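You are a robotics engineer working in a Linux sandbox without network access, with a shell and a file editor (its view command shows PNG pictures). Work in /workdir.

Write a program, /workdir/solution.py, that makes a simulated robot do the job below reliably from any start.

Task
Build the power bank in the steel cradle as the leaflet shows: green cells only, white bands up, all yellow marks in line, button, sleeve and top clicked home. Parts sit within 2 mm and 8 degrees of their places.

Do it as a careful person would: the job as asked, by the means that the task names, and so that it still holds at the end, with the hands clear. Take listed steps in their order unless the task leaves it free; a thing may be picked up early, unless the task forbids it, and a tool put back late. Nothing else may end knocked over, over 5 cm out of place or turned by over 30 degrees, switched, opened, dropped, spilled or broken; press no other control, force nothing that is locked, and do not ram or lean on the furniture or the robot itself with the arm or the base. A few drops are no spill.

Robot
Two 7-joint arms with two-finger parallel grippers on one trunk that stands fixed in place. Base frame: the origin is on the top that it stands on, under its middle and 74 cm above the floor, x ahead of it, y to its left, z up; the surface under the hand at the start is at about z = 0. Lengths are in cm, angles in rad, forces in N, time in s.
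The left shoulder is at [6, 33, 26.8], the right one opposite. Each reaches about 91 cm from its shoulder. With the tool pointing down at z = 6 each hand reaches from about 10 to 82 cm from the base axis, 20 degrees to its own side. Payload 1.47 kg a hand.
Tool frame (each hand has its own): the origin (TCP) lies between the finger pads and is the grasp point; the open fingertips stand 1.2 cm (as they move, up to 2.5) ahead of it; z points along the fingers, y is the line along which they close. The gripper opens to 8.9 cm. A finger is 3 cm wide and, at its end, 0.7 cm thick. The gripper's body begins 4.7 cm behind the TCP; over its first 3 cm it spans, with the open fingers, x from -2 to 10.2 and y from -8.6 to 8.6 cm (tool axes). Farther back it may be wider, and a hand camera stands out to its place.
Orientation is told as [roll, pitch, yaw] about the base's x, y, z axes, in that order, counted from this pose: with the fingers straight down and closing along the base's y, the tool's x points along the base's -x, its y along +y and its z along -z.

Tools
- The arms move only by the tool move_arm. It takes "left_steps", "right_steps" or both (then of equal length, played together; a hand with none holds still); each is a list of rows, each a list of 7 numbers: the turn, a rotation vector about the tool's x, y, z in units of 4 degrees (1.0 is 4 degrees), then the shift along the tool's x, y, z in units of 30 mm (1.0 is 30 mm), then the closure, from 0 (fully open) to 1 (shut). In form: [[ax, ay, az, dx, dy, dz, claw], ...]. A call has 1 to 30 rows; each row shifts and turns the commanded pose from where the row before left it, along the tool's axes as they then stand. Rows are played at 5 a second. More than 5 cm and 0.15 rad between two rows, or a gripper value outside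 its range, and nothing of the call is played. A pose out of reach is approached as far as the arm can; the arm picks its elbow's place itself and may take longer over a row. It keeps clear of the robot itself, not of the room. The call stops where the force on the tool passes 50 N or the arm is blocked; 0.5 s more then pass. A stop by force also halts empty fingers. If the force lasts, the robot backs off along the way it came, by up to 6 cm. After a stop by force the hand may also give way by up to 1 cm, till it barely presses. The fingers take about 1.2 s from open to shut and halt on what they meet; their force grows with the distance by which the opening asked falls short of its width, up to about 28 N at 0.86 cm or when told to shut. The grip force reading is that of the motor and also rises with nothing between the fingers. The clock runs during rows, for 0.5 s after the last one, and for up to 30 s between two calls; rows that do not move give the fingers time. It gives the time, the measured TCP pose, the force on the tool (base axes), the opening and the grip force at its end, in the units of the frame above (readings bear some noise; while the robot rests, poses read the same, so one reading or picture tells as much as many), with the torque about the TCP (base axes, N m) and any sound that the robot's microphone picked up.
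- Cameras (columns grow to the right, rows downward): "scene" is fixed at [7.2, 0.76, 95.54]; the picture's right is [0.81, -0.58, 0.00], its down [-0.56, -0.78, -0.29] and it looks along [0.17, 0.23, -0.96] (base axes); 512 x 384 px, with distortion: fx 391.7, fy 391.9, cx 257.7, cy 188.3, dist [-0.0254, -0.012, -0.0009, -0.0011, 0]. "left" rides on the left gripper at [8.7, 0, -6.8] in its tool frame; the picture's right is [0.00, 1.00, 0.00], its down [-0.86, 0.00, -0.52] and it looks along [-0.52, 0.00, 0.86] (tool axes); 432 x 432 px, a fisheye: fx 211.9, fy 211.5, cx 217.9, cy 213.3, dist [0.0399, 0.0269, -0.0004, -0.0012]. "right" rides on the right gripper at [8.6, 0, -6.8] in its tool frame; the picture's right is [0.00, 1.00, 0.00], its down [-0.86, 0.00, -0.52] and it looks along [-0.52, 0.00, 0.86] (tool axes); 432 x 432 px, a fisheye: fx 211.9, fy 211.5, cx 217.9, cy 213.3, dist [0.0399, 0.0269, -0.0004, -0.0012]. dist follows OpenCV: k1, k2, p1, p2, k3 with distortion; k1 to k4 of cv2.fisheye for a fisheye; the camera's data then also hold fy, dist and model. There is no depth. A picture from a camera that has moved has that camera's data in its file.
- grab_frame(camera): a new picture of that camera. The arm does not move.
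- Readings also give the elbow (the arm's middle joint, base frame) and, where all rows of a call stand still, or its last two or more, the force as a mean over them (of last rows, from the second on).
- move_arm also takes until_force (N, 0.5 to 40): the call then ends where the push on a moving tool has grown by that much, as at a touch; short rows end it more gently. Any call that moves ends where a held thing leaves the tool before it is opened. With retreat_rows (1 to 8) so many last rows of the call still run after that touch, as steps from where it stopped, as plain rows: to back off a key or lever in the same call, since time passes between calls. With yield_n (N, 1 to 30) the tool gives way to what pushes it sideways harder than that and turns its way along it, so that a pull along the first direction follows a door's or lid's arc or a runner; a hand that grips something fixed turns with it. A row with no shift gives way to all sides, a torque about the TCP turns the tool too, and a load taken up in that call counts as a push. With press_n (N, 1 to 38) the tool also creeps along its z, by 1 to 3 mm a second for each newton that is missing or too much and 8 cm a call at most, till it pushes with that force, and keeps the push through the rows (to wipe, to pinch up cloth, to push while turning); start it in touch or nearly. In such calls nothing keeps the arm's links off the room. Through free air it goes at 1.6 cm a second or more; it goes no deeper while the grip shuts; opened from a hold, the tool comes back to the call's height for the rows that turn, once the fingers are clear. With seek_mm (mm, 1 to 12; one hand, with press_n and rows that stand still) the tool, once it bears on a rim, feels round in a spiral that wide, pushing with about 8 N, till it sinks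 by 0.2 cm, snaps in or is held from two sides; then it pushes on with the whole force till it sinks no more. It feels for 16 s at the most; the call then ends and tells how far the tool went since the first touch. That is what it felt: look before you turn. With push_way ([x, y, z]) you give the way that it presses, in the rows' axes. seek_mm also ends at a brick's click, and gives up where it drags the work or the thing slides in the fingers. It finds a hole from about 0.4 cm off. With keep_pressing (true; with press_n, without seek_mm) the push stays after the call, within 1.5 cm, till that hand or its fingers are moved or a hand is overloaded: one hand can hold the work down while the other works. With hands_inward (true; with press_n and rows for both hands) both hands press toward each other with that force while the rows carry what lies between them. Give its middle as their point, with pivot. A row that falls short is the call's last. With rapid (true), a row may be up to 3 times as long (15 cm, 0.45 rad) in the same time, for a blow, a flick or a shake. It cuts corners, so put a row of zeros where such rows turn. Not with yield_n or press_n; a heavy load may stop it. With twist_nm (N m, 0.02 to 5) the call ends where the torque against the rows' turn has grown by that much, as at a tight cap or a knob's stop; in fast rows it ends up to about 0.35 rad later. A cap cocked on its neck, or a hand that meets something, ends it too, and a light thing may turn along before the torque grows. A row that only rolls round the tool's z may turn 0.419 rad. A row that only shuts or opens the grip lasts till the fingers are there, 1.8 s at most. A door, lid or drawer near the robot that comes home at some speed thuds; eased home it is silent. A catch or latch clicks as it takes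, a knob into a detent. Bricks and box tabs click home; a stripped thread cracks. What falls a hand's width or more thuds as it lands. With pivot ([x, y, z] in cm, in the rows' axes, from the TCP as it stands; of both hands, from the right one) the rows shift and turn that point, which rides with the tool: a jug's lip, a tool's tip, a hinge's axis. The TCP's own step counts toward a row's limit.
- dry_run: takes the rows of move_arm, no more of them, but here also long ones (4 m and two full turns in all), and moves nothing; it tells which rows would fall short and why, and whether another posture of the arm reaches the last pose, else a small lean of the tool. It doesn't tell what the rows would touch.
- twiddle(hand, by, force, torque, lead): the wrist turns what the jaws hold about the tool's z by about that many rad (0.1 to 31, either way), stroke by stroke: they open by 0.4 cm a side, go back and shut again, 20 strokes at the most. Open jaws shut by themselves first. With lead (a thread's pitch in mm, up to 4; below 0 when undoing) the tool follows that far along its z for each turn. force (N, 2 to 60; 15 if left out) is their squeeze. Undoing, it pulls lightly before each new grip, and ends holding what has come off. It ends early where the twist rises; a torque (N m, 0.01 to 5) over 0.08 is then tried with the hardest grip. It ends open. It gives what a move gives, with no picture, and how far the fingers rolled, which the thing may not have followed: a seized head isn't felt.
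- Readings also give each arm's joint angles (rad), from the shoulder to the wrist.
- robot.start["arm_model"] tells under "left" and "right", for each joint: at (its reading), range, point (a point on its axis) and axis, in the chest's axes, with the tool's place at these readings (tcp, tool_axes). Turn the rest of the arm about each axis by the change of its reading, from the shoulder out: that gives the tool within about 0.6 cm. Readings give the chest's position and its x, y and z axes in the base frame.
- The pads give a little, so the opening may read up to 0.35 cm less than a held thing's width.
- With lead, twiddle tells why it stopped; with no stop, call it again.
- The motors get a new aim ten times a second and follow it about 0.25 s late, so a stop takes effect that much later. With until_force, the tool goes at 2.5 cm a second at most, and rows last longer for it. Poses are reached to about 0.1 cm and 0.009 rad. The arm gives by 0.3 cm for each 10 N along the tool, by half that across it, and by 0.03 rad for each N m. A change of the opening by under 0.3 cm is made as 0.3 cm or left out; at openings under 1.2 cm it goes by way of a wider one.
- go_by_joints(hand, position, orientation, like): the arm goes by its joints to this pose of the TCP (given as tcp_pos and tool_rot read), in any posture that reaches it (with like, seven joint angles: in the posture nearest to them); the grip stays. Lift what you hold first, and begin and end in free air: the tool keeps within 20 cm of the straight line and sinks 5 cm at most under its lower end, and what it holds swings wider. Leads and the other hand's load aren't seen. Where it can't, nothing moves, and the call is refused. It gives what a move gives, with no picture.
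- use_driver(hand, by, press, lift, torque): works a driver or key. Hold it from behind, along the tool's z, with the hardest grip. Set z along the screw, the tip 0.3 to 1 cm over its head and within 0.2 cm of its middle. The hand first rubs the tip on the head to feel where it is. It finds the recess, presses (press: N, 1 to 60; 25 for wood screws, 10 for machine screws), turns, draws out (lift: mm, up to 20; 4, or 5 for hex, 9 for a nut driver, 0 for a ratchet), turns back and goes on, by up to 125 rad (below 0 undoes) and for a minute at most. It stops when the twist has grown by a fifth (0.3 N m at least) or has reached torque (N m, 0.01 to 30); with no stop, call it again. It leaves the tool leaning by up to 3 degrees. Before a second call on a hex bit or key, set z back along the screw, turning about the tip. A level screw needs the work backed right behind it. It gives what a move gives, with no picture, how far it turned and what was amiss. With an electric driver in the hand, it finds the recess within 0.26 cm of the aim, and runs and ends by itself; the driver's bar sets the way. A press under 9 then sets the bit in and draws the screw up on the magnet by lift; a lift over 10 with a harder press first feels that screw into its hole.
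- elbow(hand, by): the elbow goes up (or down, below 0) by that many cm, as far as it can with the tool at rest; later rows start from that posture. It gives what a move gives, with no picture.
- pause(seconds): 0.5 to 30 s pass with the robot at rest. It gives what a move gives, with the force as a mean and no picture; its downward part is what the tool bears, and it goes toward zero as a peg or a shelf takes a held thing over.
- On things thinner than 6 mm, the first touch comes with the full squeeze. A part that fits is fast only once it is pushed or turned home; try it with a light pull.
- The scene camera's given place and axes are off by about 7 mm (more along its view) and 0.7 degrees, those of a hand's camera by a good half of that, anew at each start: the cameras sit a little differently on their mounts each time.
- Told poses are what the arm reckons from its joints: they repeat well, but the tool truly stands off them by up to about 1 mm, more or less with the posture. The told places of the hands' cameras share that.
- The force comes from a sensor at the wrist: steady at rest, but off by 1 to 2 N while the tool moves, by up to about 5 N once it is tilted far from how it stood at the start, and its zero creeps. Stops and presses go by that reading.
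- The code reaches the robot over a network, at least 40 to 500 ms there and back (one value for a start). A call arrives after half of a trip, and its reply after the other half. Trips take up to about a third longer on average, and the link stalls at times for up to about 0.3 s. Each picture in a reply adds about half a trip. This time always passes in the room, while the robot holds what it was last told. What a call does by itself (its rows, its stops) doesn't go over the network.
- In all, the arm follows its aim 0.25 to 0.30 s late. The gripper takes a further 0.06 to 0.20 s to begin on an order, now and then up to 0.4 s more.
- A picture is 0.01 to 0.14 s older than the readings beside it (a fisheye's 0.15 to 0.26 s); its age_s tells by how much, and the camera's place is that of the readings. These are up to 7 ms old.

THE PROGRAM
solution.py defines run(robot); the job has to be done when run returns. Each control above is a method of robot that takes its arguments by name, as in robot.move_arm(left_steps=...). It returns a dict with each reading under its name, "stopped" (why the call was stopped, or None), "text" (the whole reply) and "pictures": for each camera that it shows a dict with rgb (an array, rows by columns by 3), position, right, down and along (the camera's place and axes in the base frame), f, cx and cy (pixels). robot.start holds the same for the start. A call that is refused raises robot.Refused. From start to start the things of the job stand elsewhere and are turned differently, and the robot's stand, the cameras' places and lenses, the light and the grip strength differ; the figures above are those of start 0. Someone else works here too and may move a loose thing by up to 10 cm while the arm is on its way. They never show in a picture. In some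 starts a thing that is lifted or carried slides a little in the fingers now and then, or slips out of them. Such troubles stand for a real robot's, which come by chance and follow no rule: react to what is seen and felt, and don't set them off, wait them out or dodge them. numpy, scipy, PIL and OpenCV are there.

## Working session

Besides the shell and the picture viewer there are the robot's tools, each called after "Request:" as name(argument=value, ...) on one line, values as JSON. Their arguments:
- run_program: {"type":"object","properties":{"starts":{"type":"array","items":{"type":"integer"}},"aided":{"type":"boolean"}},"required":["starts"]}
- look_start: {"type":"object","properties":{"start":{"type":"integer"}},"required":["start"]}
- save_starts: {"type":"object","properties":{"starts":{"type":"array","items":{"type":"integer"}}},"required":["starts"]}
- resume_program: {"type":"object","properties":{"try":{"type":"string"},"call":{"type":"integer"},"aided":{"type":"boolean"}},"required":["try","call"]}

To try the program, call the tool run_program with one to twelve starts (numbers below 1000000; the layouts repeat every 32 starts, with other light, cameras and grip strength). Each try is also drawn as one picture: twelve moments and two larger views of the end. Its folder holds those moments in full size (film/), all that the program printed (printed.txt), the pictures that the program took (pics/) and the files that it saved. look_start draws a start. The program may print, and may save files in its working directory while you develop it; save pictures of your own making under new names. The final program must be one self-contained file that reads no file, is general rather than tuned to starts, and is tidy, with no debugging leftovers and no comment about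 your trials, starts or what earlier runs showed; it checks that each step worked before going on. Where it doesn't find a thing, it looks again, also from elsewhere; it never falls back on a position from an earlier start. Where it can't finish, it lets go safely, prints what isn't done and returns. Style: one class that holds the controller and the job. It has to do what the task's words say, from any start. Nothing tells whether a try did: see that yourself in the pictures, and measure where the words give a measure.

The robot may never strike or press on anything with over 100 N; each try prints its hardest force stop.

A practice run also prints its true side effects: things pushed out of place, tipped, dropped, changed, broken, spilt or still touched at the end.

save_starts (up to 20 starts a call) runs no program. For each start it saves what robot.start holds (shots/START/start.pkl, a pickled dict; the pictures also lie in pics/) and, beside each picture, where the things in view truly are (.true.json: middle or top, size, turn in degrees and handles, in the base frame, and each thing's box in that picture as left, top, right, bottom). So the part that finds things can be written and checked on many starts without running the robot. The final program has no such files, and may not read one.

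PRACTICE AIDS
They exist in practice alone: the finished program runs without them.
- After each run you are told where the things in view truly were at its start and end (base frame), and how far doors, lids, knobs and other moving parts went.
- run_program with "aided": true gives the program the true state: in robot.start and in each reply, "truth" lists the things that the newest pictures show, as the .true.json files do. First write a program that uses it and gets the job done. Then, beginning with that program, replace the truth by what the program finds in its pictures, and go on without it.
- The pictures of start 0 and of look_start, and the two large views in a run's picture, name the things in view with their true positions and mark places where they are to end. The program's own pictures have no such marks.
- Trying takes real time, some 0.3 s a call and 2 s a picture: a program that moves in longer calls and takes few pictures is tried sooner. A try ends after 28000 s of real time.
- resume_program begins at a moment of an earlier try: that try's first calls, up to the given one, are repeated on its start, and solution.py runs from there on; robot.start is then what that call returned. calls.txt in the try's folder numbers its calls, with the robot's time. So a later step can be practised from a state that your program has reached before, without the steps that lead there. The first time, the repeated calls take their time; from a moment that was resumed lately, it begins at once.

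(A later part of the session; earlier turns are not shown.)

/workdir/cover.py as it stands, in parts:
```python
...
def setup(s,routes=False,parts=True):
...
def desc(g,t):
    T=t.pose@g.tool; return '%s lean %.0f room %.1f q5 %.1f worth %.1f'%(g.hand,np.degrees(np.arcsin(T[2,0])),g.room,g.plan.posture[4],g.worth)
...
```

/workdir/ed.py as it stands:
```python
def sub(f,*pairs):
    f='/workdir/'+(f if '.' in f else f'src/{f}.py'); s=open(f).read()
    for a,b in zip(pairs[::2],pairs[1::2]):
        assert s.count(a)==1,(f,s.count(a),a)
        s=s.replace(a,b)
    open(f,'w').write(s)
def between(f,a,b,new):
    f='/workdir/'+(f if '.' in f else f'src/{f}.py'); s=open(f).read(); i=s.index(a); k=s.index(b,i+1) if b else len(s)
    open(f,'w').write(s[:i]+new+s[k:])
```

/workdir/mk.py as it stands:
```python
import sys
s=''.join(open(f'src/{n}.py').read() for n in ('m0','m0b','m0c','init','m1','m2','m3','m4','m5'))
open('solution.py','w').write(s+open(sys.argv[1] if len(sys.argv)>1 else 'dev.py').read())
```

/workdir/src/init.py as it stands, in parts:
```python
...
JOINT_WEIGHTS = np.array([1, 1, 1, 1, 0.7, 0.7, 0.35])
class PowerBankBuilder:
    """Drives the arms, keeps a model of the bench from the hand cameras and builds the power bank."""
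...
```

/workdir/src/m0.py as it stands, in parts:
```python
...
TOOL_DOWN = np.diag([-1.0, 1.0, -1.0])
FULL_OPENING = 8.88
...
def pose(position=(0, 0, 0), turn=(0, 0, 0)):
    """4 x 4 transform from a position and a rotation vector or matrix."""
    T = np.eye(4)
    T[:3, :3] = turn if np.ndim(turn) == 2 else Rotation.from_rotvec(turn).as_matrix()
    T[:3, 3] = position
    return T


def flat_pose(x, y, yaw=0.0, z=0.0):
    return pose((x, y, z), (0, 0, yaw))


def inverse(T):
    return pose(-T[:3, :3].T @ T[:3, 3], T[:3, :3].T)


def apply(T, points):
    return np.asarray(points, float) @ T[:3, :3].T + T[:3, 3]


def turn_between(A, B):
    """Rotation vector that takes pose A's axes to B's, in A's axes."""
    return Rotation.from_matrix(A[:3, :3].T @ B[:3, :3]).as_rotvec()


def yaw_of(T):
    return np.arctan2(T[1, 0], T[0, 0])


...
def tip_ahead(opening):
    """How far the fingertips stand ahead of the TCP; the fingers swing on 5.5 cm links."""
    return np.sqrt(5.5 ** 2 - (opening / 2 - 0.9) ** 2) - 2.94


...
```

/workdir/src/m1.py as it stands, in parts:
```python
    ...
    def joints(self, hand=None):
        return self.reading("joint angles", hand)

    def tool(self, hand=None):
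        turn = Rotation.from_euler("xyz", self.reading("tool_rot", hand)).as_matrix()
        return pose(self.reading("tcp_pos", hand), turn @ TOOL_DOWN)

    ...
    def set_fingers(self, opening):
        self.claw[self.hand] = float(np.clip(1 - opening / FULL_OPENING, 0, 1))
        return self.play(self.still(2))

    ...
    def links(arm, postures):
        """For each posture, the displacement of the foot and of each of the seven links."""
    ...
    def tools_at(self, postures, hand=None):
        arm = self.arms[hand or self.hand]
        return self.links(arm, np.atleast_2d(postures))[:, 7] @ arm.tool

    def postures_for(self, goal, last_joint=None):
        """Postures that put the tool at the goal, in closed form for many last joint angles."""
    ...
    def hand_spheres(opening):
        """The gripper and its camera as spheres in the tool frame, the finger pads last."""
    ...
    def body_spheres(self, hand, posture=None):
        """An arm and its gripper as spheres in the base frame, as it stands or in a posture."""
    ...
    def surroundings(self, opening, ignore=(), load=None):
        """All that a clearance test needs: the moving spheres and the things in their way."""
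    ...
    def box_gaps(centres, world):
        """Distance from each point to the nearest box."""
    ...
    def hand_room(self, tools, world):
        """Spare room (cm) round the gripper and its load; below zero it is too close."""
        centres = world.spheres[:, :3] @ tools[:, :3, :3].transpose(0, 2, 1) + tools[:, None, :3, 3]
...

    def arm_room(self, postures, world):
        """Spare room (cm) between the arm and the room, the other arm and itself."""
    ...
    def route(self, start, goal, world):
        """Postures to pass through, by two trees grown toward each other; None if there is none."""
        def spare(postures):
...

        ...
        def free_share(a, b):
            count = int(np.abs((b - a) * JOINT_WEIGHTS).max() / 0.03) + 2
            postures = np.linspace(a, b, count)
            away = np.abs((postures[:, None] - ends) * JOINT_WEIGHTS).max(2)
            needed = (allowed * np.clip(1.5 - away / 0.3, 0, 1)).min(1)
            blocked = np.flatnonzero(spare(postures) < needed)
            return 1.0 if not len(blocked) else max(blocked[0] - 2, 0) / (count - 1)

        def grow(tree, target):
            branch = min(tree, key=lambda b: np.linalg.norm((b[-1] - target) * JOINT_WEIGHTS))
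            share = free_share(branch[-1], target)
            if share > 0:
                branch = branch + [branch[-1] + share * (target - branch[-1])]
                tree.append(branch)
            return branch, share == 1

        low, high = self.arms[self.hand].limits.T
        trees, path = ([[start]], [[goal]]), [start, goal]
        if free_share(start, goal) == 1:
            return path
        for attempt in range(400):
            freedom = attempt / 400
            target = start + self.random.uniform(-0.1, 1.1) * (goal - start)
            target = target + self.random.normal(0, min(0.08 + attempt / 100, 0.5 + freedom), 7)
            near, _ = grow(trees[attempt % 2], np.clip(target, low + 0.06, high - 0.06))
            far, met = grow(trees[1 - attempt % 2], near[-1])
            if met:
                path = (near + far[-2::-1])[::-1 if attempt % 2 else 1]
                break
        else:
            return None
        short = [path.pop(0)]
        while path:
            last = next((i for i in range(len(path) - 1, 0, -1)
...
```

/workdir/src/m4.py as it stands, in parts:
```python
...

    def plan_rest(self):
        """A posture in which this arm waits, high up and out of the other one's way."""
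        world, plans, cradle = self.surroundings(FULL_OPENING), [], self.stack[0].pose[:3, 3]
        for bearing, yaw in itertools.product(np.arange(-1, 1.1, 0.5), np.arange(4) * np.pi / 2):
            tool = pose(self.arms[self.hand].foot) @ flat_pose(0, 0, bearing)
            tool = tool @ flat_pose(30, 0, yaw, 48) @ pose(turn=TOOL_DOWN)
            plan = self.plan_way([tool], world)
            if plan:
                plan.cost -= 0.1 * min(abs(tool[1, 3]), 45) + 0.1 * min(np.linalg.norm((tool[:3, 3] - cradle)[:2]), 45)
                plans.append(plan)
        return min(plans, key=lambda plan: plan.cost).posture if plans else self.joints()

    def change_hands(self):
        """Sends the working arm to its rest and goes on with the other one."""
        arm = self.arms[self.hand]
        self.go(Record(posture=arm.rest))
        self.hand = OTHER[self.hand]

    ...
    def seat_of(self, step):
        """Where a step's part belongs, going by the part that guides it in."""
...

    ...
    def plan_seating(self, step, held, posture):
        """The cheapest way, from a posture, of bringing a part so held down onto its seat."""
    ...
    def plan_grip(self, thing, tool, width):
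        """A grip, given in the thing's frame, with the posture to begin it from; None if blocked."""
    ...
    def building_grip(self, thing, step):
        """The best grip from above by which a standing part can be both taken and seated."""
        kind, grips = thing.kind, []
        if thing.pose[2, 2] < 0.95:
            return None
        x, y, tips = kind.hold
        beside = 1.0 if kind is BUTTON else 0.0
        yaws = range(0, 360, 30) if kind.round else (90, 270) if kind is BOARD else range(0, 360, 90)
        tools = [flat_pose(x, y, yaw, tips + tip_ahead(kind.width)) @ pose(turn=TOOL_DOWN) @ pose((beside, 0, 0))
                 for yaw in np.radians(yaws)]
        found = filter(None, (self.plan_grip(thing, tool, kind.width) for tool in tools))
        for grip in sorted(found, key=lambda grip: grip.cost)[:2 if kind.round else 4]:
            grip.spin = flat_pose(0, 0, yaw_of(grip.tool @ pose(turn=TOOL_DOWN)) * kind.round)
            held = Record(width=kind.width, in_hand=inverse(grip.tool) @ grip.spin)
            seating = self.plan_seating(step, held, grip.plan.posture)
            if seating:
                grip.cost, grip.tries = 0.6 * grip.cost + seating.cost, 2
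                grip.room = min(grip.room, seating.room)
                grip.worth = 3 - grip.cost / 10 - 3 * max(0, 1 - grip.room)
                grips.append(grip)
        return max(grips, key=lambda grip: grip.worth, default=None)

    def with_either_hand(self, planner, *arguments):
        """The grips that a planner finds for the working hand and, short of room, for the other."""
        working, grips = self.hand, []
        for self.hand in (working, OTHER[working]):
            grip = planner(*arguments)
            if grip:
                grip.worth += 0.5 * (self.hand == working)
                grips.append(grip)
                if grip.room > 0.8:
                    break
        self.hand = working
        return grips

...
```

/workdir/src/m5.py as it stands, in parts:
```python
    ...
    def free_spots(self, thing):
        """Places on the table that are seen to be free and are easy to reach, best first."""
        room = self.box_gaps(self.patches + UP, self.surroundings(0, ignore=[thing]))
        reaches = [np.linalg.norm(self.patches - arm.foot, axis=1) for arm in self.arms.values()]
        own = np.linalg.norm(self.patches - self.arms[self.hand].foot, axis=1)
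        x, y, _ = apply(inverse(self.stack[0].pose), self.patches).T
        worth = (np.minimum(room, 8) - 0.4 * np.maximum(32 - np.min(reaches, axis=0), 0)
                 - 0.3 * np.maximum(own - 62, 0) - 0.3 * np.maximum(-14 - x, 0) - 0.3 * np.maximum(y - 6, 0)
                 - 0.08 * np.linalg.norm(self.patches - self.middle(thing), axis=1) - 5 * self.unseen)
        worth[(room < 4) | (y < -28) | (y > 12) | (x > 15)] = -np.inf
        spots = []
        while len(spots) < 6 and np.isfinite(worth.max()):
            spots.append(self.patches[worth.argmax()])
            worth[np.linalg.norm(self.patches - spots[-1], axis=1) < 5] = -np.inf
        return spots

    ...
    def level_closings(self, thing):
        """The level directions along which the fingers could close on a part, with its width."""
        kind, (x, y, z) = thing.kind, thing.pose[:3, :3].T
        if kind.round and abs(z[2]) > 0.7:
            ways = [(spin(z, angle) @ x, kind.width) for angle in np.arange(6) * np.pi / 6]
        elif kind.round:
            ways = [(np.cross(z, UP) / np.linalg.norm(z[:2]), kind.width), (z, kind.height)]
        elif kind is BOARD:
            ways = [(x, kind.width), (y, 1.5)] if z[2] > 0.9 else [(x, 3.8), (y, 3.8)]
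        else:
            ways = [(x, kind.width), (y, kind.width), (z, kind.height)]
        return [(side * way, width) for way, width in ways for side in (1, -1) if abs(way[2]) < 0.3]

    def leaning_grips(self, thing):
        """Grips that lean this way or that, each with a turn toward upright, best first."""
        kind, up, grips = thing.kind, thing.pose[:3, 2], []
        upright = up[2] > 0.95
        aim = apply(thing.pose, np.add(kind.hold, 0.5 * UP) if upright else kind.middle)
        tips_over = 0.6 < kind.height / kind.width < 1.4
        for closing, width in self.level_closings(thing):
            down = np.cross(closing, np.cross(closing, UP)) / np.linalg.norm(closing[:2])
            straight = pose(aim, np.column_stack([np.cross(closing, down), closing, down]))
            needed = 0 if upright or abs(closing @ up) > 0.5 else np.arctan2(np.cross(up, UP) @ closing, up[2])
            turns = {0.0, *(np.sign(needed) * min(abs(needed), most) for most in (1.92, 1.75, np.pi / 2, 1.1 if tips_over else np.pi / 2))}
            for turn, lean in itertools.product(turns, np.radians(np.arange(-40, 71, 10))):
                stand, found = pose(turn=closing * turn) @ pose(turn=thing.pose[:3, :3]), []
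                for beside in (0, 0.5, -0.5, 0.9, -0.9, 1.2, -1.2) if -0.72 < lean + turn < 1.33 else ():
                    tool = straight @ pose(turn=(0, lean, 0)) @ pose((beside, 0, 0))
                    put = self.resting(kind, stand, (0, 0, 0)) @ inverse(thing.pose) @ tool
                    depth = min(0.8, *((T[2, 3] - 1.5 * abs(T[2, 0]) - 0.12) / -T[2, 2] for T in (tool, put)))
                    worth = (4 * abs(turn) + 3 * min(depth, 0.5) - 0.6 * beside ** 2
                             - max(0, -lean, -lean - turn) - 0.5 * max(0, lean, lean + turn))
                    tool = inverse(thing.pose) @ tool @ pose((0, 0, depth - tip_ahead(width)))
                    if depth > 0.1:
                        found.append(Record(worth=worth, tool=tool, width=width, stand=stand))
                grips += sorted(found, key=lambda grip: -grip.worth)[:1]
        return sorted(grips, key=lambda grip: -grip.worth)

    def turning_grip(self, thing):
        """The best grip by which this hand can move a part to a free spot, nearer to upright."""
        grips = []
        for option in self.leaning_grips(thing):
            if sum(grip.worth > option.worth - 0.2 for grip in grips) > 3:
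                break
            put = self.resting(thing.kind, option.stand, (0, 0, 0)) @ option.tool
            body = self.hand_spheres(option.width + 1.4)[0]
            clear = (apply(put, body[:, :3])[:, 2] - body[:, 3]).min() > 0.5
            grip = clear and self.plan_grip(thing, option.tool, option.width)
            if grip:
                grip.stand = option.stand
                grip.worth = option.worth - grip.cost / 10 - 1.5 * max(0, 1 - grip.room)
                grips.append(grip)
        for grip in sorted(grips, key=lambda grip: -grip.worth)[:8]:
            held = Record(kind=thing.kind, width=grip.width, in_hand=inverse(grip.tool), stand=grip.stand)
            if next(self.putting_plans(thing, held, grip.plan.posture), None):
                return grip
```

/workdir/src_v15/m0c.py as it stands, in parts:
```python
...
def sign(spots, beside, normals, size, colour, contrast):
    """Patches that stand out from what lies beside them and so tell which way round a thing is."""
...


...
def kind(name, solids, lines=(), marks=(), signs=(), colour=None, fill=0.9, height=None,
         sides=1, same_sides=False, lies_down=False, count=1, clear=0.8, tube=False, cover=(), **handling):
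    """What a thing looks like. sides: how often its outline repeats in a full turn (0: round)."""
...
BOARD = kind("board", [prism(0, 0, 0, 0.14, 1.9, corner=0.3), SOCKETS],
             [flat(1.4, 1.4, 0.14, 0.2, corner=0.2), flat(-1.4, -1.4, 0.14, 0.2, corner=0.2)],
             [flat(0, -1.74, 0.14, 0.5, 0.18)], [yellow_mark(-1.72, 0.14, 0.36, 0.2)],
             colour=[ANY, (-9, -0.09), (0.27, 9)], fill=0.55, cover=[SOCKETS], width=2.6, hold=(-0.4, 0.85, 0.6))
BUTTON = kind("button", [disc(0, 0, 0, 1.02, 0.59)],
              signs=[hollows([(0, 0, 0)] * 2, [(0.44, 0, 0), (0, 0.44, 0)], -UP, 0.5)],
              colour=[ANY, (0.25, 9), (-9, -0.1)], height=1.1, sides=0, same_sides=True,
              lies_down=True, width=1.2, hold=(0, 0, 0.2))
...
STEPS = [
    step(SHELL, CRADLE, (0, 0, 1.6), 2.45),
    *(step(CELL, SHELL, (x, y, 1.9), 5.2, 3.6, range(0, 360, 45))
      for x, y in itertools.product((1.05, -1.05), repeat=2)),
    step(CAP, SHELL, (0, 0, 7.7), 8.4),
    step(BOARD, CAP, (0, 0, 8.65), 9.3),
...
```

```bash
cd /workdir; python3 - <<'E'
from ed import *
between('m4','    def plan_rest','    def change_hands','''    def plan_rest(self):
        """A posture in which this arm waits, high up and out of the other one's way."""
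        arm, world = self.arms[self.hand], self.surroundings(FULL_OPENING)
        tools = [pose(arm.foot) @ flat_pose(0, 0, bearing) @ flat_pose(30, 0, yaw, 48) @ pose(turn=TOOL_DOWN)
                 for bearing in np.arange(-0.5, 1.1, 0.5) * np.sign(arm.foot[1]) for yaw in (0, 1.6, -1.6)]
        postures = np.vstack([self.postures_for(tool)[::2] for tool in tools])
        postures = postures[(self.arm_room(postures, world) > 2) & (self.hand_room(self.tools_at(postures), world) > 2)]

        def worth(posture):
            spheres = self.body_spheres(self.hand, posture)[np.count_nonzero(arm.link < 2):]
            low = spheres[spheres[:, 2] < 52]
            gaps = [(np.linalg.norm(low[:, :2] - spot, axis=1) - low[:, 3]).min()
                    for spot in (self.stack[0].pose[:2, 3], (18, 0.3 * arm.foot[1]))]
            return np.minimum(gaps, 18).sum() - 3 * np.linalg.norm((posture - arm.usual) * JOINT_WEIGHTS)
        return max(postures, key=worth, default=self.joints())

''')
sub('m4','''        beside = 1.0 if kind is BUTTON else 0.0
        yaws = range(0, 360, 30) if kind.round else (90, 270) if kind is BOARD else range(0, 360, 90)
        tools = [flat_pose(x, y, yaw, tips + tip_ahead(kind.width)) @ pose(turn=TOOL_DOWN) @ pose((beside, 0, 0))
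                 for yaw in np.radians(yaws)]
        found = filter(None, (self.plan_grip(thing, tool, kind.width) for tool in tools))
        for grip in sorted(found, key=lambda grip: grip.cost)[:2 if kind.round else 4]:
            grip.spin = flat_pose(0, 0, yaw_of(grip.tool @ pose(turn=TOOL_DOWN)) * kind.round)
            held = Record(width=kind.width, in_hand=inverse(grip.tool) @ grip.spin)
            seating = self.plan_seating(step, held, grip.plan.posture)
            if seating:
                grip.cost, grip.tries = 0.6 * grip.cost + seating.cost, 2
                grip.room = min(grip.room, seating.room)
                grip.worth = 3 - grip.cost / 10 - 3 * max(0, 1 - grip.room)
                grips.append(grip)
''','''        yaws = range(0, 360, 30) if kind.round else (90, 270) if kind is BOARD else range(0, 360, 90)
        for beside in (1.0, -1.0) if kind is BUTTON else (0.0,):  # the button sits close to the sockets
            tools = [flat_pose(x, y, yaw, tips + tip_ahead(kind.width)) @ pose(turn=TOOL_DOWN) @ pose((beside, 0, 0))
                     for yaw in np.radians(yaws)]
            found = filter(None, (self.plan_grip(thing, tool, kind.width) for tool in tools))
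            for grip in sorted(found, key=lambda grip: grip.cost)[:2 if kind.round else 4]:
                if kind.round:
                    grip.spin = flat_pose(0, 0, yaw_of(grip.tool @ pose(turn=TOOL_DOWN)) + np.pi * (beside < 0))
                held = Record(width=kind.width, in_hand=inverse(grip.tool) @ grip.spin)
                seating = self.plan_seating(step, held, grip.plan.posture)
                if seating:
                    grip.room, grip.tries = min(grip.room, seating.room), 2
                    grip.worth = 3.5 - grip.cost / 4 - seating.cost / 4 - 1.5 * max(0, 1 - grip.room)
                    grips.append(grip)
''','''            grip = planner(*arguments)
            if grip:
                grip.worth += 0.5 * (self.hand == working)
                grips.append(grip)
                if grip.room > 0.8:
                    break
''','''            grip = planner(*arguments)
            if grip:
                grip.worth += 0.3 * (self.hand == working)
                grips.append(grip)
                if grip.room > 0.8 and abs(grip.plan.posture[4]) < 1.5:
                    break
''')
sub('m5','grip.worth = option.worth - grip.cost / 10 - 1.5 * max(0, 1 - grip.room)','grip.worth = option.worth - grip.cost / 4 - 1.5 * max(0, 1 - grip.room)')
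E
python3 mk.py; cat > tmp_a.py <<'E'
from cover import *
def at(s,name,near=None):
    j=setup(s)
    for st in STEPS:
        t=[t for t in j.loose if t.kind is st.kind][0]
        if st.kind.name==name and (near is None or np.linalg.norm(t.pose[:2,3]-near)<2): break
        j.loose=[x for x in j.loose if x is not t]; j.stack.append(Record(kind=st.kind,pose=j.seat_of(st),seat=st.seat,sightings=[]))
    return j,t,st
if __name__=='__main__':
  for a in eval(sys.argv[1]):
    j,t,st=at(*a); print('##',a,t.pose[:2,3],j.arms['left'].rest,j.arms['right'].rest)
    for j.hand in ('left','right'):
        t0=time.time(); g=j.building_grip(t,st); print(' direct',g and desc(g,t))
        g=j.turning_grip(t); t1=time.time()
        p=g and j.route(j.arms[j.hand].rest,g.plan.posture,j.surroundings(g.width+1.4))
        print(' move',g and (desc(g,t),g.plan.posture,g.goal[:3,2]),'%.0fs'%(t1-t0),'route',p and len(p),'%.0fs'%(time.time()-t1),flush=True)
E
(python3 tmp_a.py "[(8,'board'),(18,'cell',(2,23.7)),(24,'board'),(2,'top')]" > v/c1.txt 2>&1 & python3 tmp_a.py "[(30,'cap'),(30,'top'),(30,'button'),(24,'cap'),(20,'button')]" >v/c2.txt 2>&1; wait); cat v/c1.txt v/c2.txt
```

```text
## (8, 'board') [ 5. 11.] [ 0.56 -0.5  -0.34  1.73 -0.17  1.88  1.75] [ 0.51 -0.49 -0.31  1.73 -0.15  1.88 -2.95]
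 direct None
 move ('left lean -20 room 0.2 q5 2.6 worth -1.8', array([ 2.39, -0.7 , -0.55,  2.88,  2.56, -0.6 ,  0.36]), array([-0.13, -0.31, -0.94])) 2s route 5 3s
 direct None
 move ('right lean -10 room 0.3 q5 -1.0 worth -0.9', array([ 0.31,  1.1 ,  1.59,  2.06, -0.98,  1.44,  1.13]), array([-0.07, -0.16, -0.98])) 3s route 4 1s
## (18, 'cell', (2, 23.7)) [ 2.  23.7] [-0.49 -0.6   0.54  1.72  0.32  1.94  1.14] [ 0.51 -0.49 -0.31  1.73 -0.15  1.88 -2.95]
 direct None
 move ('left lean 60 room 1.4 q5 0.2 worth 0.1', array([-2.52,  0.45, -1.55,  2.62,  0.19,  1.59,  2.74]), array([ 0.55,  0.67, -0.5 ])) 6s route 4 3s
 direct None
 move ('right lean -30 room 1.1 q5 0.9 worth 0.1', array([-0.21, -1.27,  1.68,  1.86,  0.9 ,  1.03, -2.25]), array([ 0.47,  0.18, -0.87])) 6s route 5 2s
## (24, 'board') [ 3.1 20.1] [ 0.56 -0.5  -0.34  1.73 -0.17  1.88  1.75] [ 0.51 -0.49 -0.31  1.73 -0.15  1.88 -2.95]
 direct None
 move ('left lean 40 room 1.1 q5 -0.9 worth -0.3', array([-2.59, -1.29, -1.14,  2.87, -0.91,  2.09, -2.88]), array([ 0.64, -0.04, -0.77])) 3s route 7 13s
 direct None
 move ('right lean -40 room 0.9 q5 0.7 worth -0.4', array([1.16, 0.41, 0.21, 1.94, 0.72, 1.05, 0.98]), array([-0.64,  0.04, -0.77])) 4s route 2 0s
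## (2, 'top') [ 3.3 12.5] [ 0.56 -0.5  -0.34  1.73 -0.17  1.88  1.75] [ 0.51 -0.49 -0.31  1.73 -0.15  1.88 -2.95]
 direct None
 move ('left lean 40 room 0.4 q5 -2.3 worth -1.7', array([ 0.48, -0.05,  0.1 ,  2.91, -2.26, -0.86,  0.34]), array([-0.55, -0.33, -0.77])) 3s route 3 0s
 direct None
 move ('right lean 40 room 0.4 q5 0.4 worth -1.2', array([ 1.07,  0.48,  0.35,  1.83,  0.37,  1.34, -2.44]), array([-0.55, -0.33, -0.77])) 3s route 2 0s
## (30, 'cap') [ 1.9 22.6] [ 0.51 -0.49 -0.31  1.73 -0.15  1.88 -2.95] [ 0.51 -0.49 -0.31  1.73 -0.15  1.88 -2.95]
 direct None
 move ('left lean 60 room 1.4 q5 -0.1 worth -0.8', array([-2.37,  0.12, -1.59,  2.64, -0.08,  1.54,  2.95]), array([ 0.68,  0.53, -0.5 ])) 2s route 6 9s
 direct None
 move None 3s route None 0s
## (30, 'top') [31.8 40.1] [ 0.51 -0.49 -0.31  1.73 -0.15  1.88 -2.95] [ 0.51 -0.49 -0.31  1.73 -0.15  1.88 -2.95]
 direct left lean 0 room -0.2 q5 0.2 worth 0.2
 move ('left lean 0 room 2.7 q5 0.3 worth 1.2', array([-0.62, -0.56,  0.39,  2.89,  0.29,  0.8 ,  1.57]), array([ 0.,  0., -1.])) 3s route 2 0s
 direct None
 move ('right lean 20 room 4.0 q5 -2.0 worth -0.0', array([ 1.04,  1.5 ,  1.71,  0.51, -1.97,  1.53,  1.05]), array([ 0.3 ,  0.16, -0.94])) 2s route 3 0s
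## (30, 'button') [33.6  2.3] [ 0.51 -0.49 -0.31  1.73 -0.15  1.88 -2.95] [ 0.51 -0.49 -0.31  1.73 -0.15  1.88 -2.95]
 direct left lean 0 room 1.9 q5 -0.0 worth 1.8
 move ('left lean 0 room 4.0 q5 0.0 worth 1.1', array([-0.16, -0.02,  1.  ,  2.41,  0.03,  0.74,  2.07]), array([ 0.,  0., -1.])) 5s route 3 0s
 direct right lean 0 room 4.0 q5 -0.0 worth 2.9
 move ('right lean 0 room 4.0 q5 -0.0 worth 1.3', array([ 0.76,  0.09,  0.15,  2.29, -0.02,  0.76, -2.43]), array([ 0.,  0., -1.])) 4s route 3 0s
## (24, 'cap') [15.1 28.3] [ 0.56 -0.5  -0.34  1.73 -0.17  1.88  1.75] [ 0.51 -0.49 -0.31  1.73 -0.15  1.88 -2.95]
 direct None
 move ('left lean -30 room -0.2 q5 0.3 worth -3.2', array([-0.11, -0.8 ,  0.37,  2.99,  0.31,  1.47, -0.04]), array([-0.5 ,  0.  , -0.87])) 2s route 2 0s
 direct None
 move ('right lean -20 room 0.8 q5 0.3 worth -0.9', array([1.23, 0.69, 0.12, 1.41, 0.29, 1.15, 1.19]), array([-0.34,  0.  , -0.94])) 2s route 2 0s
## (20, 'button') [ 4.8 40.7] [-0.48 -0.6   0.54  1.72  0.32  1.94  1.14] [ 0.51 -0.49 -0.31  1.73 -0.15  1.88 -2.95]
 direct None
 move None 4s route None 0s
 direct None
 move None 3s route None 0s
```

```bash
cd /workdir; cat > tmp_b.py <<'E'
from tmp_a import *
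j,t,st=at(20,'button'); arm=j.arms['left']
w=j.surroundings(2.6,ignore=[t])
def pairs(q,op):
    Lk=j.links(arm,q[None])[0]; T=Lk[7]@arm.tool
    body,pads=j.hand_spheres(op); g=np.vstack([body,pads])
    C=np.vstack([[apply(Lk[i],s[:3]) for i,s in zip(arm.link,arm.spheres)],apply(T,g[:,:3])]); R=np.r_[arm.spheres[:,3],g[:,3]]
    lk=np.r_[arm.link,np.full(len(body),7),np.full(len(pads),9)]
    G=np.linalg.norm(C[:,None]-C,axis=2)-R[:,None]-R
    out=[(round(float(G[lk==a][:,lk==b].min()),1),a,b) for a in range(4) for b in (5,6,7,9) if b>a+2]
    sw=(lk>1)&(lk<7)
    return sorted(out)[:3],'table %.1f'%(C[sw,2]-R[sw]).min(),'box %.1f'%(j.box_gaps(C[sw],w)-R[sw]).min()
for o in j.leaning_grips(t):
    G=t.pose@o.tool; rad=G[:2,3]-arm.foot[:2]
    if G[:2,2]@rad/np.linalg.norm(rad)<-0.55:
        Q=j.postures_for(G)
        if len(Q):
            r=j.arm_room(Q,w); print('lean %.0f'%np.degrees(np.arcsin(G[2,0])),G[:3,2],G[:3,3],'worth %.1f hand %.1f arm %.1f'%(o.worth,j.hand_room(G[None],w)[0],r.max()),Q[r.argmax()],pairs(Q[r.argmax()],2.6))
E
python3 tmp_b.py
```

```text
lean 40 [-0.06 -0.64 -0.77] [ 4.83 41.09  3.04] worth 0.3 hand 2.6 arm -4.7 [ 1.01  0.24 -2.52  3.    0.1   1.04  2.98] ([(-1.4, 0, 7), (0.3, 0, 9), (5.7, 1, 7)], 'table 9.8', 'box 8.0')
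lean 40 [ 0.27 -0.58 -0.77] [ 4.63 41.06  3.04] worth 0.3 hand 2.6 arm -4.7 [ 0.52  0.27 -2.33  3.    0.3   1.07  3.  ] ([(-1.4, 0, 7), (0.3, 0, 9), (5.7, 1, 7)], 'table 9.8', 'box 9.6')
lean 50 [-0.44 -0.63 -0.64] [ 5.24 41.33  2.91] worth 0.2 hand 2.2 arm -2.5 [ 0.36 -0.32 -1.68  2.88 -0.51  1.21 -2.93] ([(0.0, 0, 9), (0.8, 0, 7), (6.9, 1, 7)], 'table 7.9', 'box 8.1')
lean 50 [-0.07 -0.76 -0.64] [ 4.87 41.46  2.91] worth 0.2 hand 2.2 arm -2.3 [ 0.22 -0.18 -1.85  2.85 -0.24  1.15 -3.  ] ([(0.5, 0, 9), (1.0, 0, 7), (7.0, 1, 7)], 'table 7.9', 'box 4.4')
lean 50 [ 0.32 -0.69 -0.64] [ 4.48 41.39  2.91] worth 0.2 hand 2.2 arm -2.3 [-0.05 -0.13 -1.91  2.85 -0.05  1.12 -3.  ] ([(0.4, 0, 9), (1.0, 0, 7), (7.0, 1, 7)], 'table 7.9', 'box 6.3')
lean 50 [ 0.63 -0.44 -0.64] [ 4.17 41.14  2.91] worth 0.2 hand 2.2 arm -2.5 [-0.08 -1.03 -2.12  2.52  2.57 -1.03  1.01] ([(0.0, 0, 9), (0.8, 0, 7), (6.9, 1, 7)], 'table 7.9', 'box 6.8')
lean 60 [-0.5  -0.71 -0.5 ] [ 5.41 41.56  2.69] worth 0.1 hand 1.7 arm -1.8 [ 0.91 -0.43 -2.2   2.73 -0.5   1.33 -2.88] ([(0.2, 0, 9), (2.4, 0, 7), (8.5, 1, 7)], 'table 5.7', 'box 5.5')
lean 60 [-0.08 -0.86 -0.5 ] [ 4.89 41.75  2.69] worth 0.1 hand 1.7 arm -1.3 [ 0.97 -0.3  -2.58  2.7  -0.22  1.25 -3.  ] ([(0.7, 0, 9), (3.4, 0, 7), (8.9, 1, 7)], 'table 5.7', 'box 1.4')
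lean 60 [ 0.37 -0.78 -0.5 ] [ 4.35 41.66  2.69] worth 0.1 hand 1.7 arm -0.9 [ 0.69 -0.29 -2.66  2.71 -0.05  1.23 -3.  ] ([(0.7, 0, 9), (3.4, 0, 7), (8.8, 1, 7)], 'table 5.7', 'box 3.6')
lean 60 [ 0.71 -0.5  -0.5 ] [ 3.94 41.31  2.69] worth 0.1 hand 1.7 arm -1.4 [ 0.34 -0.25 -2.7   2.77  0.09  1.18 -3.  ] ([(0.2, 0, 9), (2.3, 0, 7), (8.4, 1, 7)], 'table 5.7', 'box 11.6')
lean 70 [-0.54 -0.77 -0.34] [ 5.51 41.71  2.43] worth 0.0 hand 1.2 arm -1.7 [ 1.06 -0.65 -2.35  2.59 -0.54  1.49 -2.77] ([(0.3, 0, 9), (2.7, 0, 7), (10.4, 1, 7)], 'table 3.2', 'box 2.6')
lean 70 [-0.08 -0.94 -0.34] [ 4.91 41.93  2.43] worth 0.0 hand 1.2 arm -2.7 [-1.94  0.48  0.35  2.56 -0.19  1.37 -3.  ] ([(0.9, 0, 9), (4.1, 0, 7), (10.6, 1, 7)], 'table 3.2', 'box -0.7')
lean 70 [ 0.4  -0.85 -0.34] [ 4.28 41.82  2.43] worth 0.0 hand 1.2 arm -0.8 [ 0.67 -0.5  -2.68  2.57 -0.12  1.35 -2.93] ([(0.8, 0, 9), (4.1, 0, 7), (11.0, 1, 7)], 'table 3.2', 'box 1.7')
lean 70 [ 0.77 -0.54 -0.34] [ 3.79 41.41  2.43] worth 0.0 hand 1.2 arm -1.4 [ 0.47 -0.44 -2.85  2.63  0.08  1.3  -3.  ] ([(0.3, 0, 9), (2.6, 0, 7), (10.4, 1, 7)], 'table 3.2', 'box 10.4')
lean -40 [-0.06 -0.64 -0.77] [ 4.83 41.09  3.04] worth -0.1 hand 0.0 arm -0.9 [ 1.2   0.21 -2.73  3.    0.03  1.03 -0.12] ([(0.3, 0, 9), (2.9, 0, 7), (6.5, 2, 5)], 'table 9.8', 'box 8.0')
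lean -40 [ 0.27 -0.58 -0.77] [ 4.63 41.06  3.04] worth -0.1 hand 0.0 arm -1.7 [ 0.77  0.22 -2.62  3.    0.21  1.05 -0.06] ([(0.3, 0, 9), (2.8, 0, 7), (6.5, 2, 5)], 'table 9.8', 'box 9.6')
```

```bash
cd /workdir; cat > x6.py <<'E'


def run(robot):
    j=PowerBankBuilder(robot); out=open('dev.txt','w'); arm=j.arms['left']
    P=np.array([4.8,40.7,0.0]); rad=P-j.arms['left'].foot; b0=np.arctan2(rad[1],rad[0])
    for op in (2.6,1.2):
     j.set_fingers(op)
     for lean in (50,60,70,76):
      for db in (0,25,-25):
        res=[]
        for off in (0.6,0.3,0,-0.3,-0.6,-0.9,-1.2,-1.6,-2.0,-2.5):
            a=np.radians(lean); d=np.array([np.cos(b0+np.radians(db)),np.sin(b0+np.radians(db)),0])
            T=flat_pose(*(P+off*d)[:2],b0+np.radians(db),0.12+1.5*np.sin(a))@pose(turn=TOOL_DOWN)@pose(turn=(0,a,0))@pose((0,0,-tip_ahead(op)))
            here=j.tool(); row=[*np.degrees(turn_between(here,T))/4,*(here[:3,:3].T@(T[:3,3]-here[:3,3])/3),j.claw['left']]
            t=robot.dry_run(left_steps=[[float(v) for v in row]])['text']
            ok='every row' in t or 'another posture' in t
            body,pads=j.hand_spheres(op); S=arm.spheres[arm.link==0]
            g=[(np.linalg.norm(apply(T,x[:,:3])[:,None]-S[:,:3],axis=2)-x[:,3:]-S[:,3]).min() for x in (body,pads)]
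            if not ok: break
            res=[off,'corner beyond button %.2f'%(-off-1.5*np.cos(a)),np.round(g,1)]
        print(op,lean,db,res,'' if ok else t[40:130],file=out)
    out.close()
E
python3 mk.py x6.py
```

```text
(no output)
```

Request:
run_program(starts=[20])

```text
start 20: the program ran to its end; ended at 17 s after 150 calls; force stops 0; side effects: none; picture: runs/018_start20/film.png
truly, at the start (base frame, cm): black cell shell middle [10.1, 58.5, 1.8], turned 62.0 degrees; green cell middle [38.0, 40.2, 3.3], turned 26.0 degrees; green cell middle [39.8, 35.4, 3.3], turned 30.0 degrees; green cell middle [16.8, 31.3, 3.3], turned -7.0 degrees; green cell middle [39.5, 27.6, 3.3], turned -125.0 degrees; white contact cap middle [16.7, 48.9, 0.8], turned -108.0 degrees; blue charge board middle [26.0, 54.0, 0.8], turned -31.0 degrees; orange button middle [4.8, 40.7, 0.6], turned 145.0 degrees; teal sleeve middle [31.1, 32.1, 2.7], turned 60.0 degrees; black top cap middle [16.7, 37.6, 0.6], turned -25.0 degrees; bench meter middle [41.1, 1.5, 4.0], turned -90.0 degrees; wiring chart middle [57.0, -12.0, 14.0], turned -90.0 degrees; bench supply middle [41.1, -12.0, 4.0], turned -90.0 degrees; blue test plug middle [29.1, 1.6, 0.6], turned -90.0 degrees; yellow test plug middle [29.1, 6.4, 0.6], turned -90.0 degrees; blue test plug middle [29.1, -9.6, 0.6], turned -90.0 degrees
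truly, at the end (base frame, cm): black cell shell middle [10.1, 58.5, 1.8], turned 62.0 degrees; green cell middle [38.0, 40.2, 3.3], turned 26.0 degrees; green cell middle [39.8, 35.4, 3.3], turned 30.0 degrees; green cell middle [16.8, 31.3, 3.3], turned -7.0 degrees; green cell middle [39.5, 27.6, 3.3], turned -125.0 degrees; white contact cap middle [16.7, 48.9, 0.8], turned -108.0 degrees; blue charge board middle [26.0, 54.0, 0.8], turned -31.0 degrees; orange button middle [4.8, 40.7, 0.6], turned 145.0 degrees; teal sleeve middle [31.1, 32.1, 2.7], turned 60.0 degrees; black top cap middle [16.7, 37.6, 0.6], turned -25.0 degrees; bench meter middle [41.1, 1.5, 4.0], turned -90.0 degrees; wiring chart middle [57.0, -12.0, 14.0], turned -90.0 degrees; bench supply middle [41.1, -12.0, 4.0], turned -90.0 degrees; blue test plug middle [29.1, 1.6, 0.6], turned -90.0 degrees; yellow test plug middle [29.1, 6.4, 0.6], turned -90.0 degrees; blue test plug middle [29.1, -9.6, 0.6], turned -90.0 degrees
```

```bash
cd /workdir; cat runs/018_start20/dev.txt
```

```text
2.6 50 0 [-0.9, 'corner beyond button -0.06', array([1.3, 1.2])] : joint 7 at its end (1 is at the shoulder); short by 2.3 cm and 0.122 rad; no clear postu
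2.6 50 25 [0, 'corner beyond button -0.96', array([2.1, 1.4])] : joint 1, 7 at its end (1 is at the shoulder); short by 1.9 cm and 0.122 rad; no clear po
2.6 50 -25 [-0.6, 'corner beyond button -0.36', array([1.5, 0.8])] : the arm would meet the robot's body; short by 2.4 cm and 0.105 rad; no clear posture rea
2.6 60 0 [-0.9, 'corner beyond button 0.15', array([3.7, 1.4])] : the arm would meet the robot's body; short by 1.7 cm and 0.087 rad; no clear posture rea
2.6 60 25 [0, 'corner beyond button -0.75', array([4.3, 1.5])] : the arm would meet the robot's body; short by 1.4 cm and 0.087 rad; no clear posture rea
2.6 60 -25 [-0.6, 'corner beyond button -0.15', array([3.8, 1. ])] : the arm would meet the robot's body; short by 2.2 cm and 0.105 rad; no clear posture rea
2.6 70 0 [-0.9, 'corner beyond button 0.39', array([4.9, 1.6])] : the arm would meet the robot's body; short by 1.4 cm and 0.07 rad; no clear posture reac
2.6 70 25 [0, 'corner beyond button -0.51', array([4.8, 1.7])] : the arm would meet the robot's body; short by 1.1 cm and 0.07 rad; no clear posture reac
2.6 70 -25 [-0.6, 'corner beyond button 0.09', array([4.2, 1.2])] : the arm would meet the robot's body; short by 1.8 cm and 0.087 rad; no clear posture rea
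2.6 76 0 [-0.9, 'corner beyond button 0.54', array([5. , 1.7])] : the arm would meet the robot's body; short by 1.2 cm and 0.07 rad; no clear posture reac
2.6 76 25 [0, 'corner beyond button -0.36', array([5. , 1.9])] : the arm would meet the robot's body; short by 0.9 cm and 0.07 rad; no clear posture reac
2.6 76 -25 [-0.6, 'corner beyond button 0.24', array([4.4, 1.3])] : the arm would meet the robot's body; short by 1.4 cm and 0.07 rad; no clear posture reac
1.2 50 0 [-0.9, 'corner beyond button -0.06', array([1.3, 1.1])] : joint 7 at its end (1 is at the shoulder); short by 2.3 cm and 0.122 rad; no clear postu
1.2 50 25 [-0.6, 'corner beyond button -0.36', array([1.5, 1. ])] : the arm would meet the robot's body; short by 1.8 cm and 0.105 rad; no clear posture rea
1.2 50 -25 [-0.9, 'corner beyond button -0.06', array([1.2, 0.7])] : the arm would meet the robot's body; short by 2.3 cm and 0.105 rad; no clear posture rea
1.2 60 0 [-0.9, 'corner beyond button 0.15', array([3.7, 1.3])] : the arm would meet the robot's body; short by 1.6 cm and 0.087 rad; no clear posture rea
1.2 60 25 [-0.6, 'corner beyond button -0.15', array([3.8, 1.2])] : the arm would meet the robot's body; short by 1.4 cm and 0.087 rad; no clear posture rea
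1.2 60 -25 [-0.9, 'corner beyond button 0.15', array([3.5, 0.9])] : the arm would meet the robot's body; short by 1.8 cm and 0.087 rad; no clear posture rea
1.2 70 0 [-0.9, 'corner beyond button 0.39', array([4.7, 1.5])] : the arm would meet the robot's body; short by 1.3 cm and 0.07 rad; no clear posture reac
1.2 70 25 [-0.6, 'corner beyond button 0.09', array([4.3, 1.4])] : the arm would meet the robot's body; short by 1.1 cm and 0.07 rad; no clear posture reac
1.2 70 -25 [-0.9, 'corner beyond button 0.39', array([4. , 1.1])] : the arm would meet the robot's body; short by 1.4 cm and 0.07 rad; no clear posture reac
1.2 76 0 [-0.9, 'corner beyond button 0.54', array([4.9, 1.6])] : the arm would meet the robot's body; short by 1.0 cm and 0.052 rad; no clear posture rea
1.2 76 25 [-0.6, 'corner beyond button 0.24', array([4.4, 1.5])] : the arm would meet the robot's body; short by 1.0 cm and 0.07 rad; no clear posture reac
1.2 76 -25 [-0.9, 'corner beyond button 0.54', array([4.1, 1.2])] : the arm would meet the robot's body; short by 1.1 cm and 0.052 rad; no clear posture rea
```

```bash
cd /workdir; python3 - <<'E'
from ed import *
sub('m1','''        for attempt in range(400):
            freedom = attempt / 400
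            target = start + self.random.uniform(-0.1, 1.1) * (goal - start)
            target = target + self.random.normal(0, min(0.08 + attempt / 100, 0.5 + freedom), 7)
            near, _ = grow(trees[attempt % 2], np.clip(target, low + 0.06, high - 0.06))
''','''        for attempt in range(1500):
            freedom, tree = min(1.0, attempt / 400), trees[attempt % 2]
            if attempt > 60 and attempt % 4 < 2:
                target = tree[self.random.integers(len(tree))][-1] + self.random.normal(0, 0.3, 7)
            else:
                target = start + self.random.uniform(-0.1, 1.1) * (goal - start)
                target += self.random.normal(0, min(0.08 + attempt / 100, 0.5 + freedom), 7)
            near, _ = grow(tree, np.clip(target, low + 0.06, high - 0.06))
''','''            blocked = np.flatnonzero(spare(postures) < needed)
            return 1.0 if not len(blocked) else max(blocked[0] - 2, 0) / (count - 1)
''','''            for first in range(0, count, 20):
                part = slice(first, first + 20)
                blocked = np.flatnonzero(spare(postures[part]) < needed[part])
                if len(blocked):
                    return max(first + blocked[0] - 2, 0) / (count - 1)
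            return 1.0
''','''            branch = min(tree, key=lambda b: np.linalg.norm((b[-1] - target) * JOINT_WEIGHTS))
''','''            tips = np.array([branch[-1] for branch in tree])
            branch = tree[np.linalg.norm((tips - target) * JOINT_WEIGHTS, axis=1).argmin()]
''')
sub('m5','for angle in np.arange(6) * np.pi / 6]','for angle in np.arange(12) * np.pi / 12]',
'''                    worth = (4 * abs(turn) + 3 * min(depth, 0.5) - 0.6 * beside ** 2
                             - max(0, -lean, -lean - turn) - 0.5 * max(0, lean, lean + turn))
                    tool = inverse(thing.pose) @ tool @ pose((0, 0, depth - tip_ahead(width)))
                    if depth > 0.1:
                        found.append(Record(worth=worth, tool=tool, width=width, stand=stand))
                grips += sorted(found, key=lambda grip: -grip.worth)[:1]
''','''                    worth = (4 * abs(turn) - 0.6 * beside ** 2
                             - max(0, -lean, -lean - turn) - 0.5 * max(0, lean, lean + turn))
                    if depth > 0.1:
                        found.append((worth + 3 * min(depth, 0.5), depth, tool))
                if found:
                    worth, deepest, tool = max(found, key=lambda entry: entry[0])
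                    for depth in {deepest, min(deepest, 0.2)}:
                        grips.append(Record(worth=worth - 3 * (min(deepest, 0.5) - min(depth, 0.5)), width=width, stand=stand,
                                            tool=inverse(thing.pose) @ tool @ pose((0, 0, depth - tip_ahead(width)))))
''','while len(spots) < 6 and','while len(spots) < 12 and')
E
python3 mk.py; (python3 tmp_a.py "[(20,'button'),(18,'cell',(2,23.7)),(24,'board'),(30,'cap')]" > v/c1.txt 2>&1 & python3 cover.py 30 8 >v/c2.txt 2>&1; wait); cat v/c1.txt v/c2.txt
```

```text
## (20, 'button') [ 4.8 40.7] [-0.48 -0.6   0.54  1.72  0.32  1.94  1.14] [ 0.51 -0.49 -0.31  1.73 -0.15  1.88 -2.95]
 direct None
 move ('left lean 60 room -0.6 q5 0.3 worth -5.2', array([-0.18,  0.41, -1.71,  2.69,  0.29,  1.62,  2.85]), array([ 0.37, -0.78, -0.5 ])) 16s route 6 2s
 direct None
 move None 9s route None 0s
## (18, 'cell', (2, 23.7)) [ 2.  23.7] [-0.49 -0.6   0.54  1.72  0.32  1.94  1.14] [ 0.51 -0.49 -0.31  1.73 -0.15  1.88 -2.95]
 direct None
 move ('left lean 60 room 1.4 q5 0.2 worth 0.1', array([-2.52,  0.45, -1.55,  2.62,  0.19,  1.59,  2.74]), array([ 0.55,  0.67, -0.5 ])) 15s route 3 1s
 direct None
 move ('right lean -30 room 1.1 q5 0.9 worth 0.1', array([-0.21, -1.27,  1.68,  1.86,  0.9 ,  1.03, -2.25]), array([ 0.47,  0.18, -0.87])) 16s route 3 2s
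## (24, 'board') [ 3.1 20.1] [ 0.56 -0.5  -0.34  1.73 -0.17  1.88  1.75] [ 0.51 -0.49 -0.31  1.73 -0.15  1.88 -2.95]
 direct None
 move ('left lean 40 room 1.1 q5 -0.9 worth -0.3', array([-2.59, -1.29, -1.14,  2.87, -0.91,  2.09, -2.88]), array([ 0.64, -0.04, -0.77])) 5s route 4 4s
 direct None
 move ('right lean -40 room 0.9 q5 0.7 worth -0.4', array([1.16, 0.41, 0.21, 1.94, 0.72, 1.05, 0.98]), array([-0.64,  0.04, -0.77])) 6s route 2 0s
## (30, 'cap') [ 1.9 22.6] [ 0.51 -0.49 -0.31  1.73 -0.15  1.88 -2.95] [ 0.51 -0.49 -0.31  1.73 -0.15  1.88 -2.95]
 direct None
 move ('left lean 60 room 1.4 q5 -0.1 worth -0.8', array([-2.37,  0.12, -1.59,  2.64, -0.08,  1.54,  2.95]), array([ 0.68,  0.53, -0.5 ])) 4s route 6 13s
 direct None
 move ('right lean -40 room 0.7 q5 -1.8 worth -2.6', array([-0.49, -1.63,  1.31,  1.58, -1.8 , -1.19,  0.44]), array([ 0.51,  0.4 , -0.77])) 5s route 6 5s
30 [22.6 27. ] 125s rests [35.99 33.   48.  ] [ 35.99 -33.    48.  ] 
    cell at [ 4.3 -8.7] base [13.9 22.7]: direct right lean 0 room 0.7 q5 -0.1 worth 2.1 8s 
    cell at [-6.4 11.3] base [33.9 33.4]: direct left lean 0 room 1.1 q5 0.1 worth 1.8 2s 
    cap at [  4.4 -20.7] base [ 1.9 22.6]: MOVE left lean -30 room 1.1 q5 -0.1 worth -0.6 23s 
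    cap at [  4.4 -20.7] base [ 1.9 22.6]: FAIL no route 
    board at [-21.1   3.8] base [26.4 48.1]: MOVE left lean -10 room 1.5 q5 -0.1 worth 1.0 19s 
    board at [11.5 10. ] base [32.6 15.5]: direct right lean -0 room 4.0 q5 -0.1 worth 3.0 1s 
    sleeve at [-12.8   0.7] base [23.3 39.8]: direct left lean 0 room 1.4 q5 -2.5 worth 1.4 6s 
    top at [-13.1   9.2] base [31.8 40.1]: MOVE left lean 0 room 3.0 q5 -0.3 worth 1.4 9s 
    top at [11.5 10. ] base [32.6 15.5]: direct right lean -0 room 3.5 q5 -0.1 worth 3.0 1s
8 [32.6 27. ] 69s rests [36.01 32.99 48.  ] [ 35.99 -33.01  48.  ] 
    cell at [  3.3 -23.1] base [ 9.5 23.7]: MOVE left lean -30 room 1.4 q5 0.2 worth 0.7 11s 
    cell at [-18.5   4. ] base [36.6 45.5]: direct left lean 0 room 2.7 q5 0.2 worth 3.4 2s 
    cell at [-12.3 -17.6] base [15.  39.3]: MOVE left lean -30 room 2.4 q5 0.1 worth 1.1 10s 
    cell at [-18.5   4. ] base [36.6 45.5]: direct left lean 0 room 3.2 q5 0.3 worth 3.4 2s 
    cap at [  3.7 -15.9] base [16.7 23.3]: direct right lean 0 room 2.5 q5 -0.2 worth 2.6 1s 
    board at [ 16.  -27.6] base [ 5. 11.]: MOVE right lean -10 room 0.3 q5 -0.9 worth -0.4 9s 
    board at [11.5  1. ] base [33.6 15.5]: direct right lean -0 room 1.2 q5 -0.2 worth 3.0 0s 
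    button at [ 5.1 -9.3] base [23.3 21.9]: direct right lean 0 room 0.8 q5 -0.2 worth 2.9 4s 
    sleeve at [-8.2  9.4] base [42.  35.2]: direct left lean 0 room 3.7 q5 0.1 worth 3.1 2s
```

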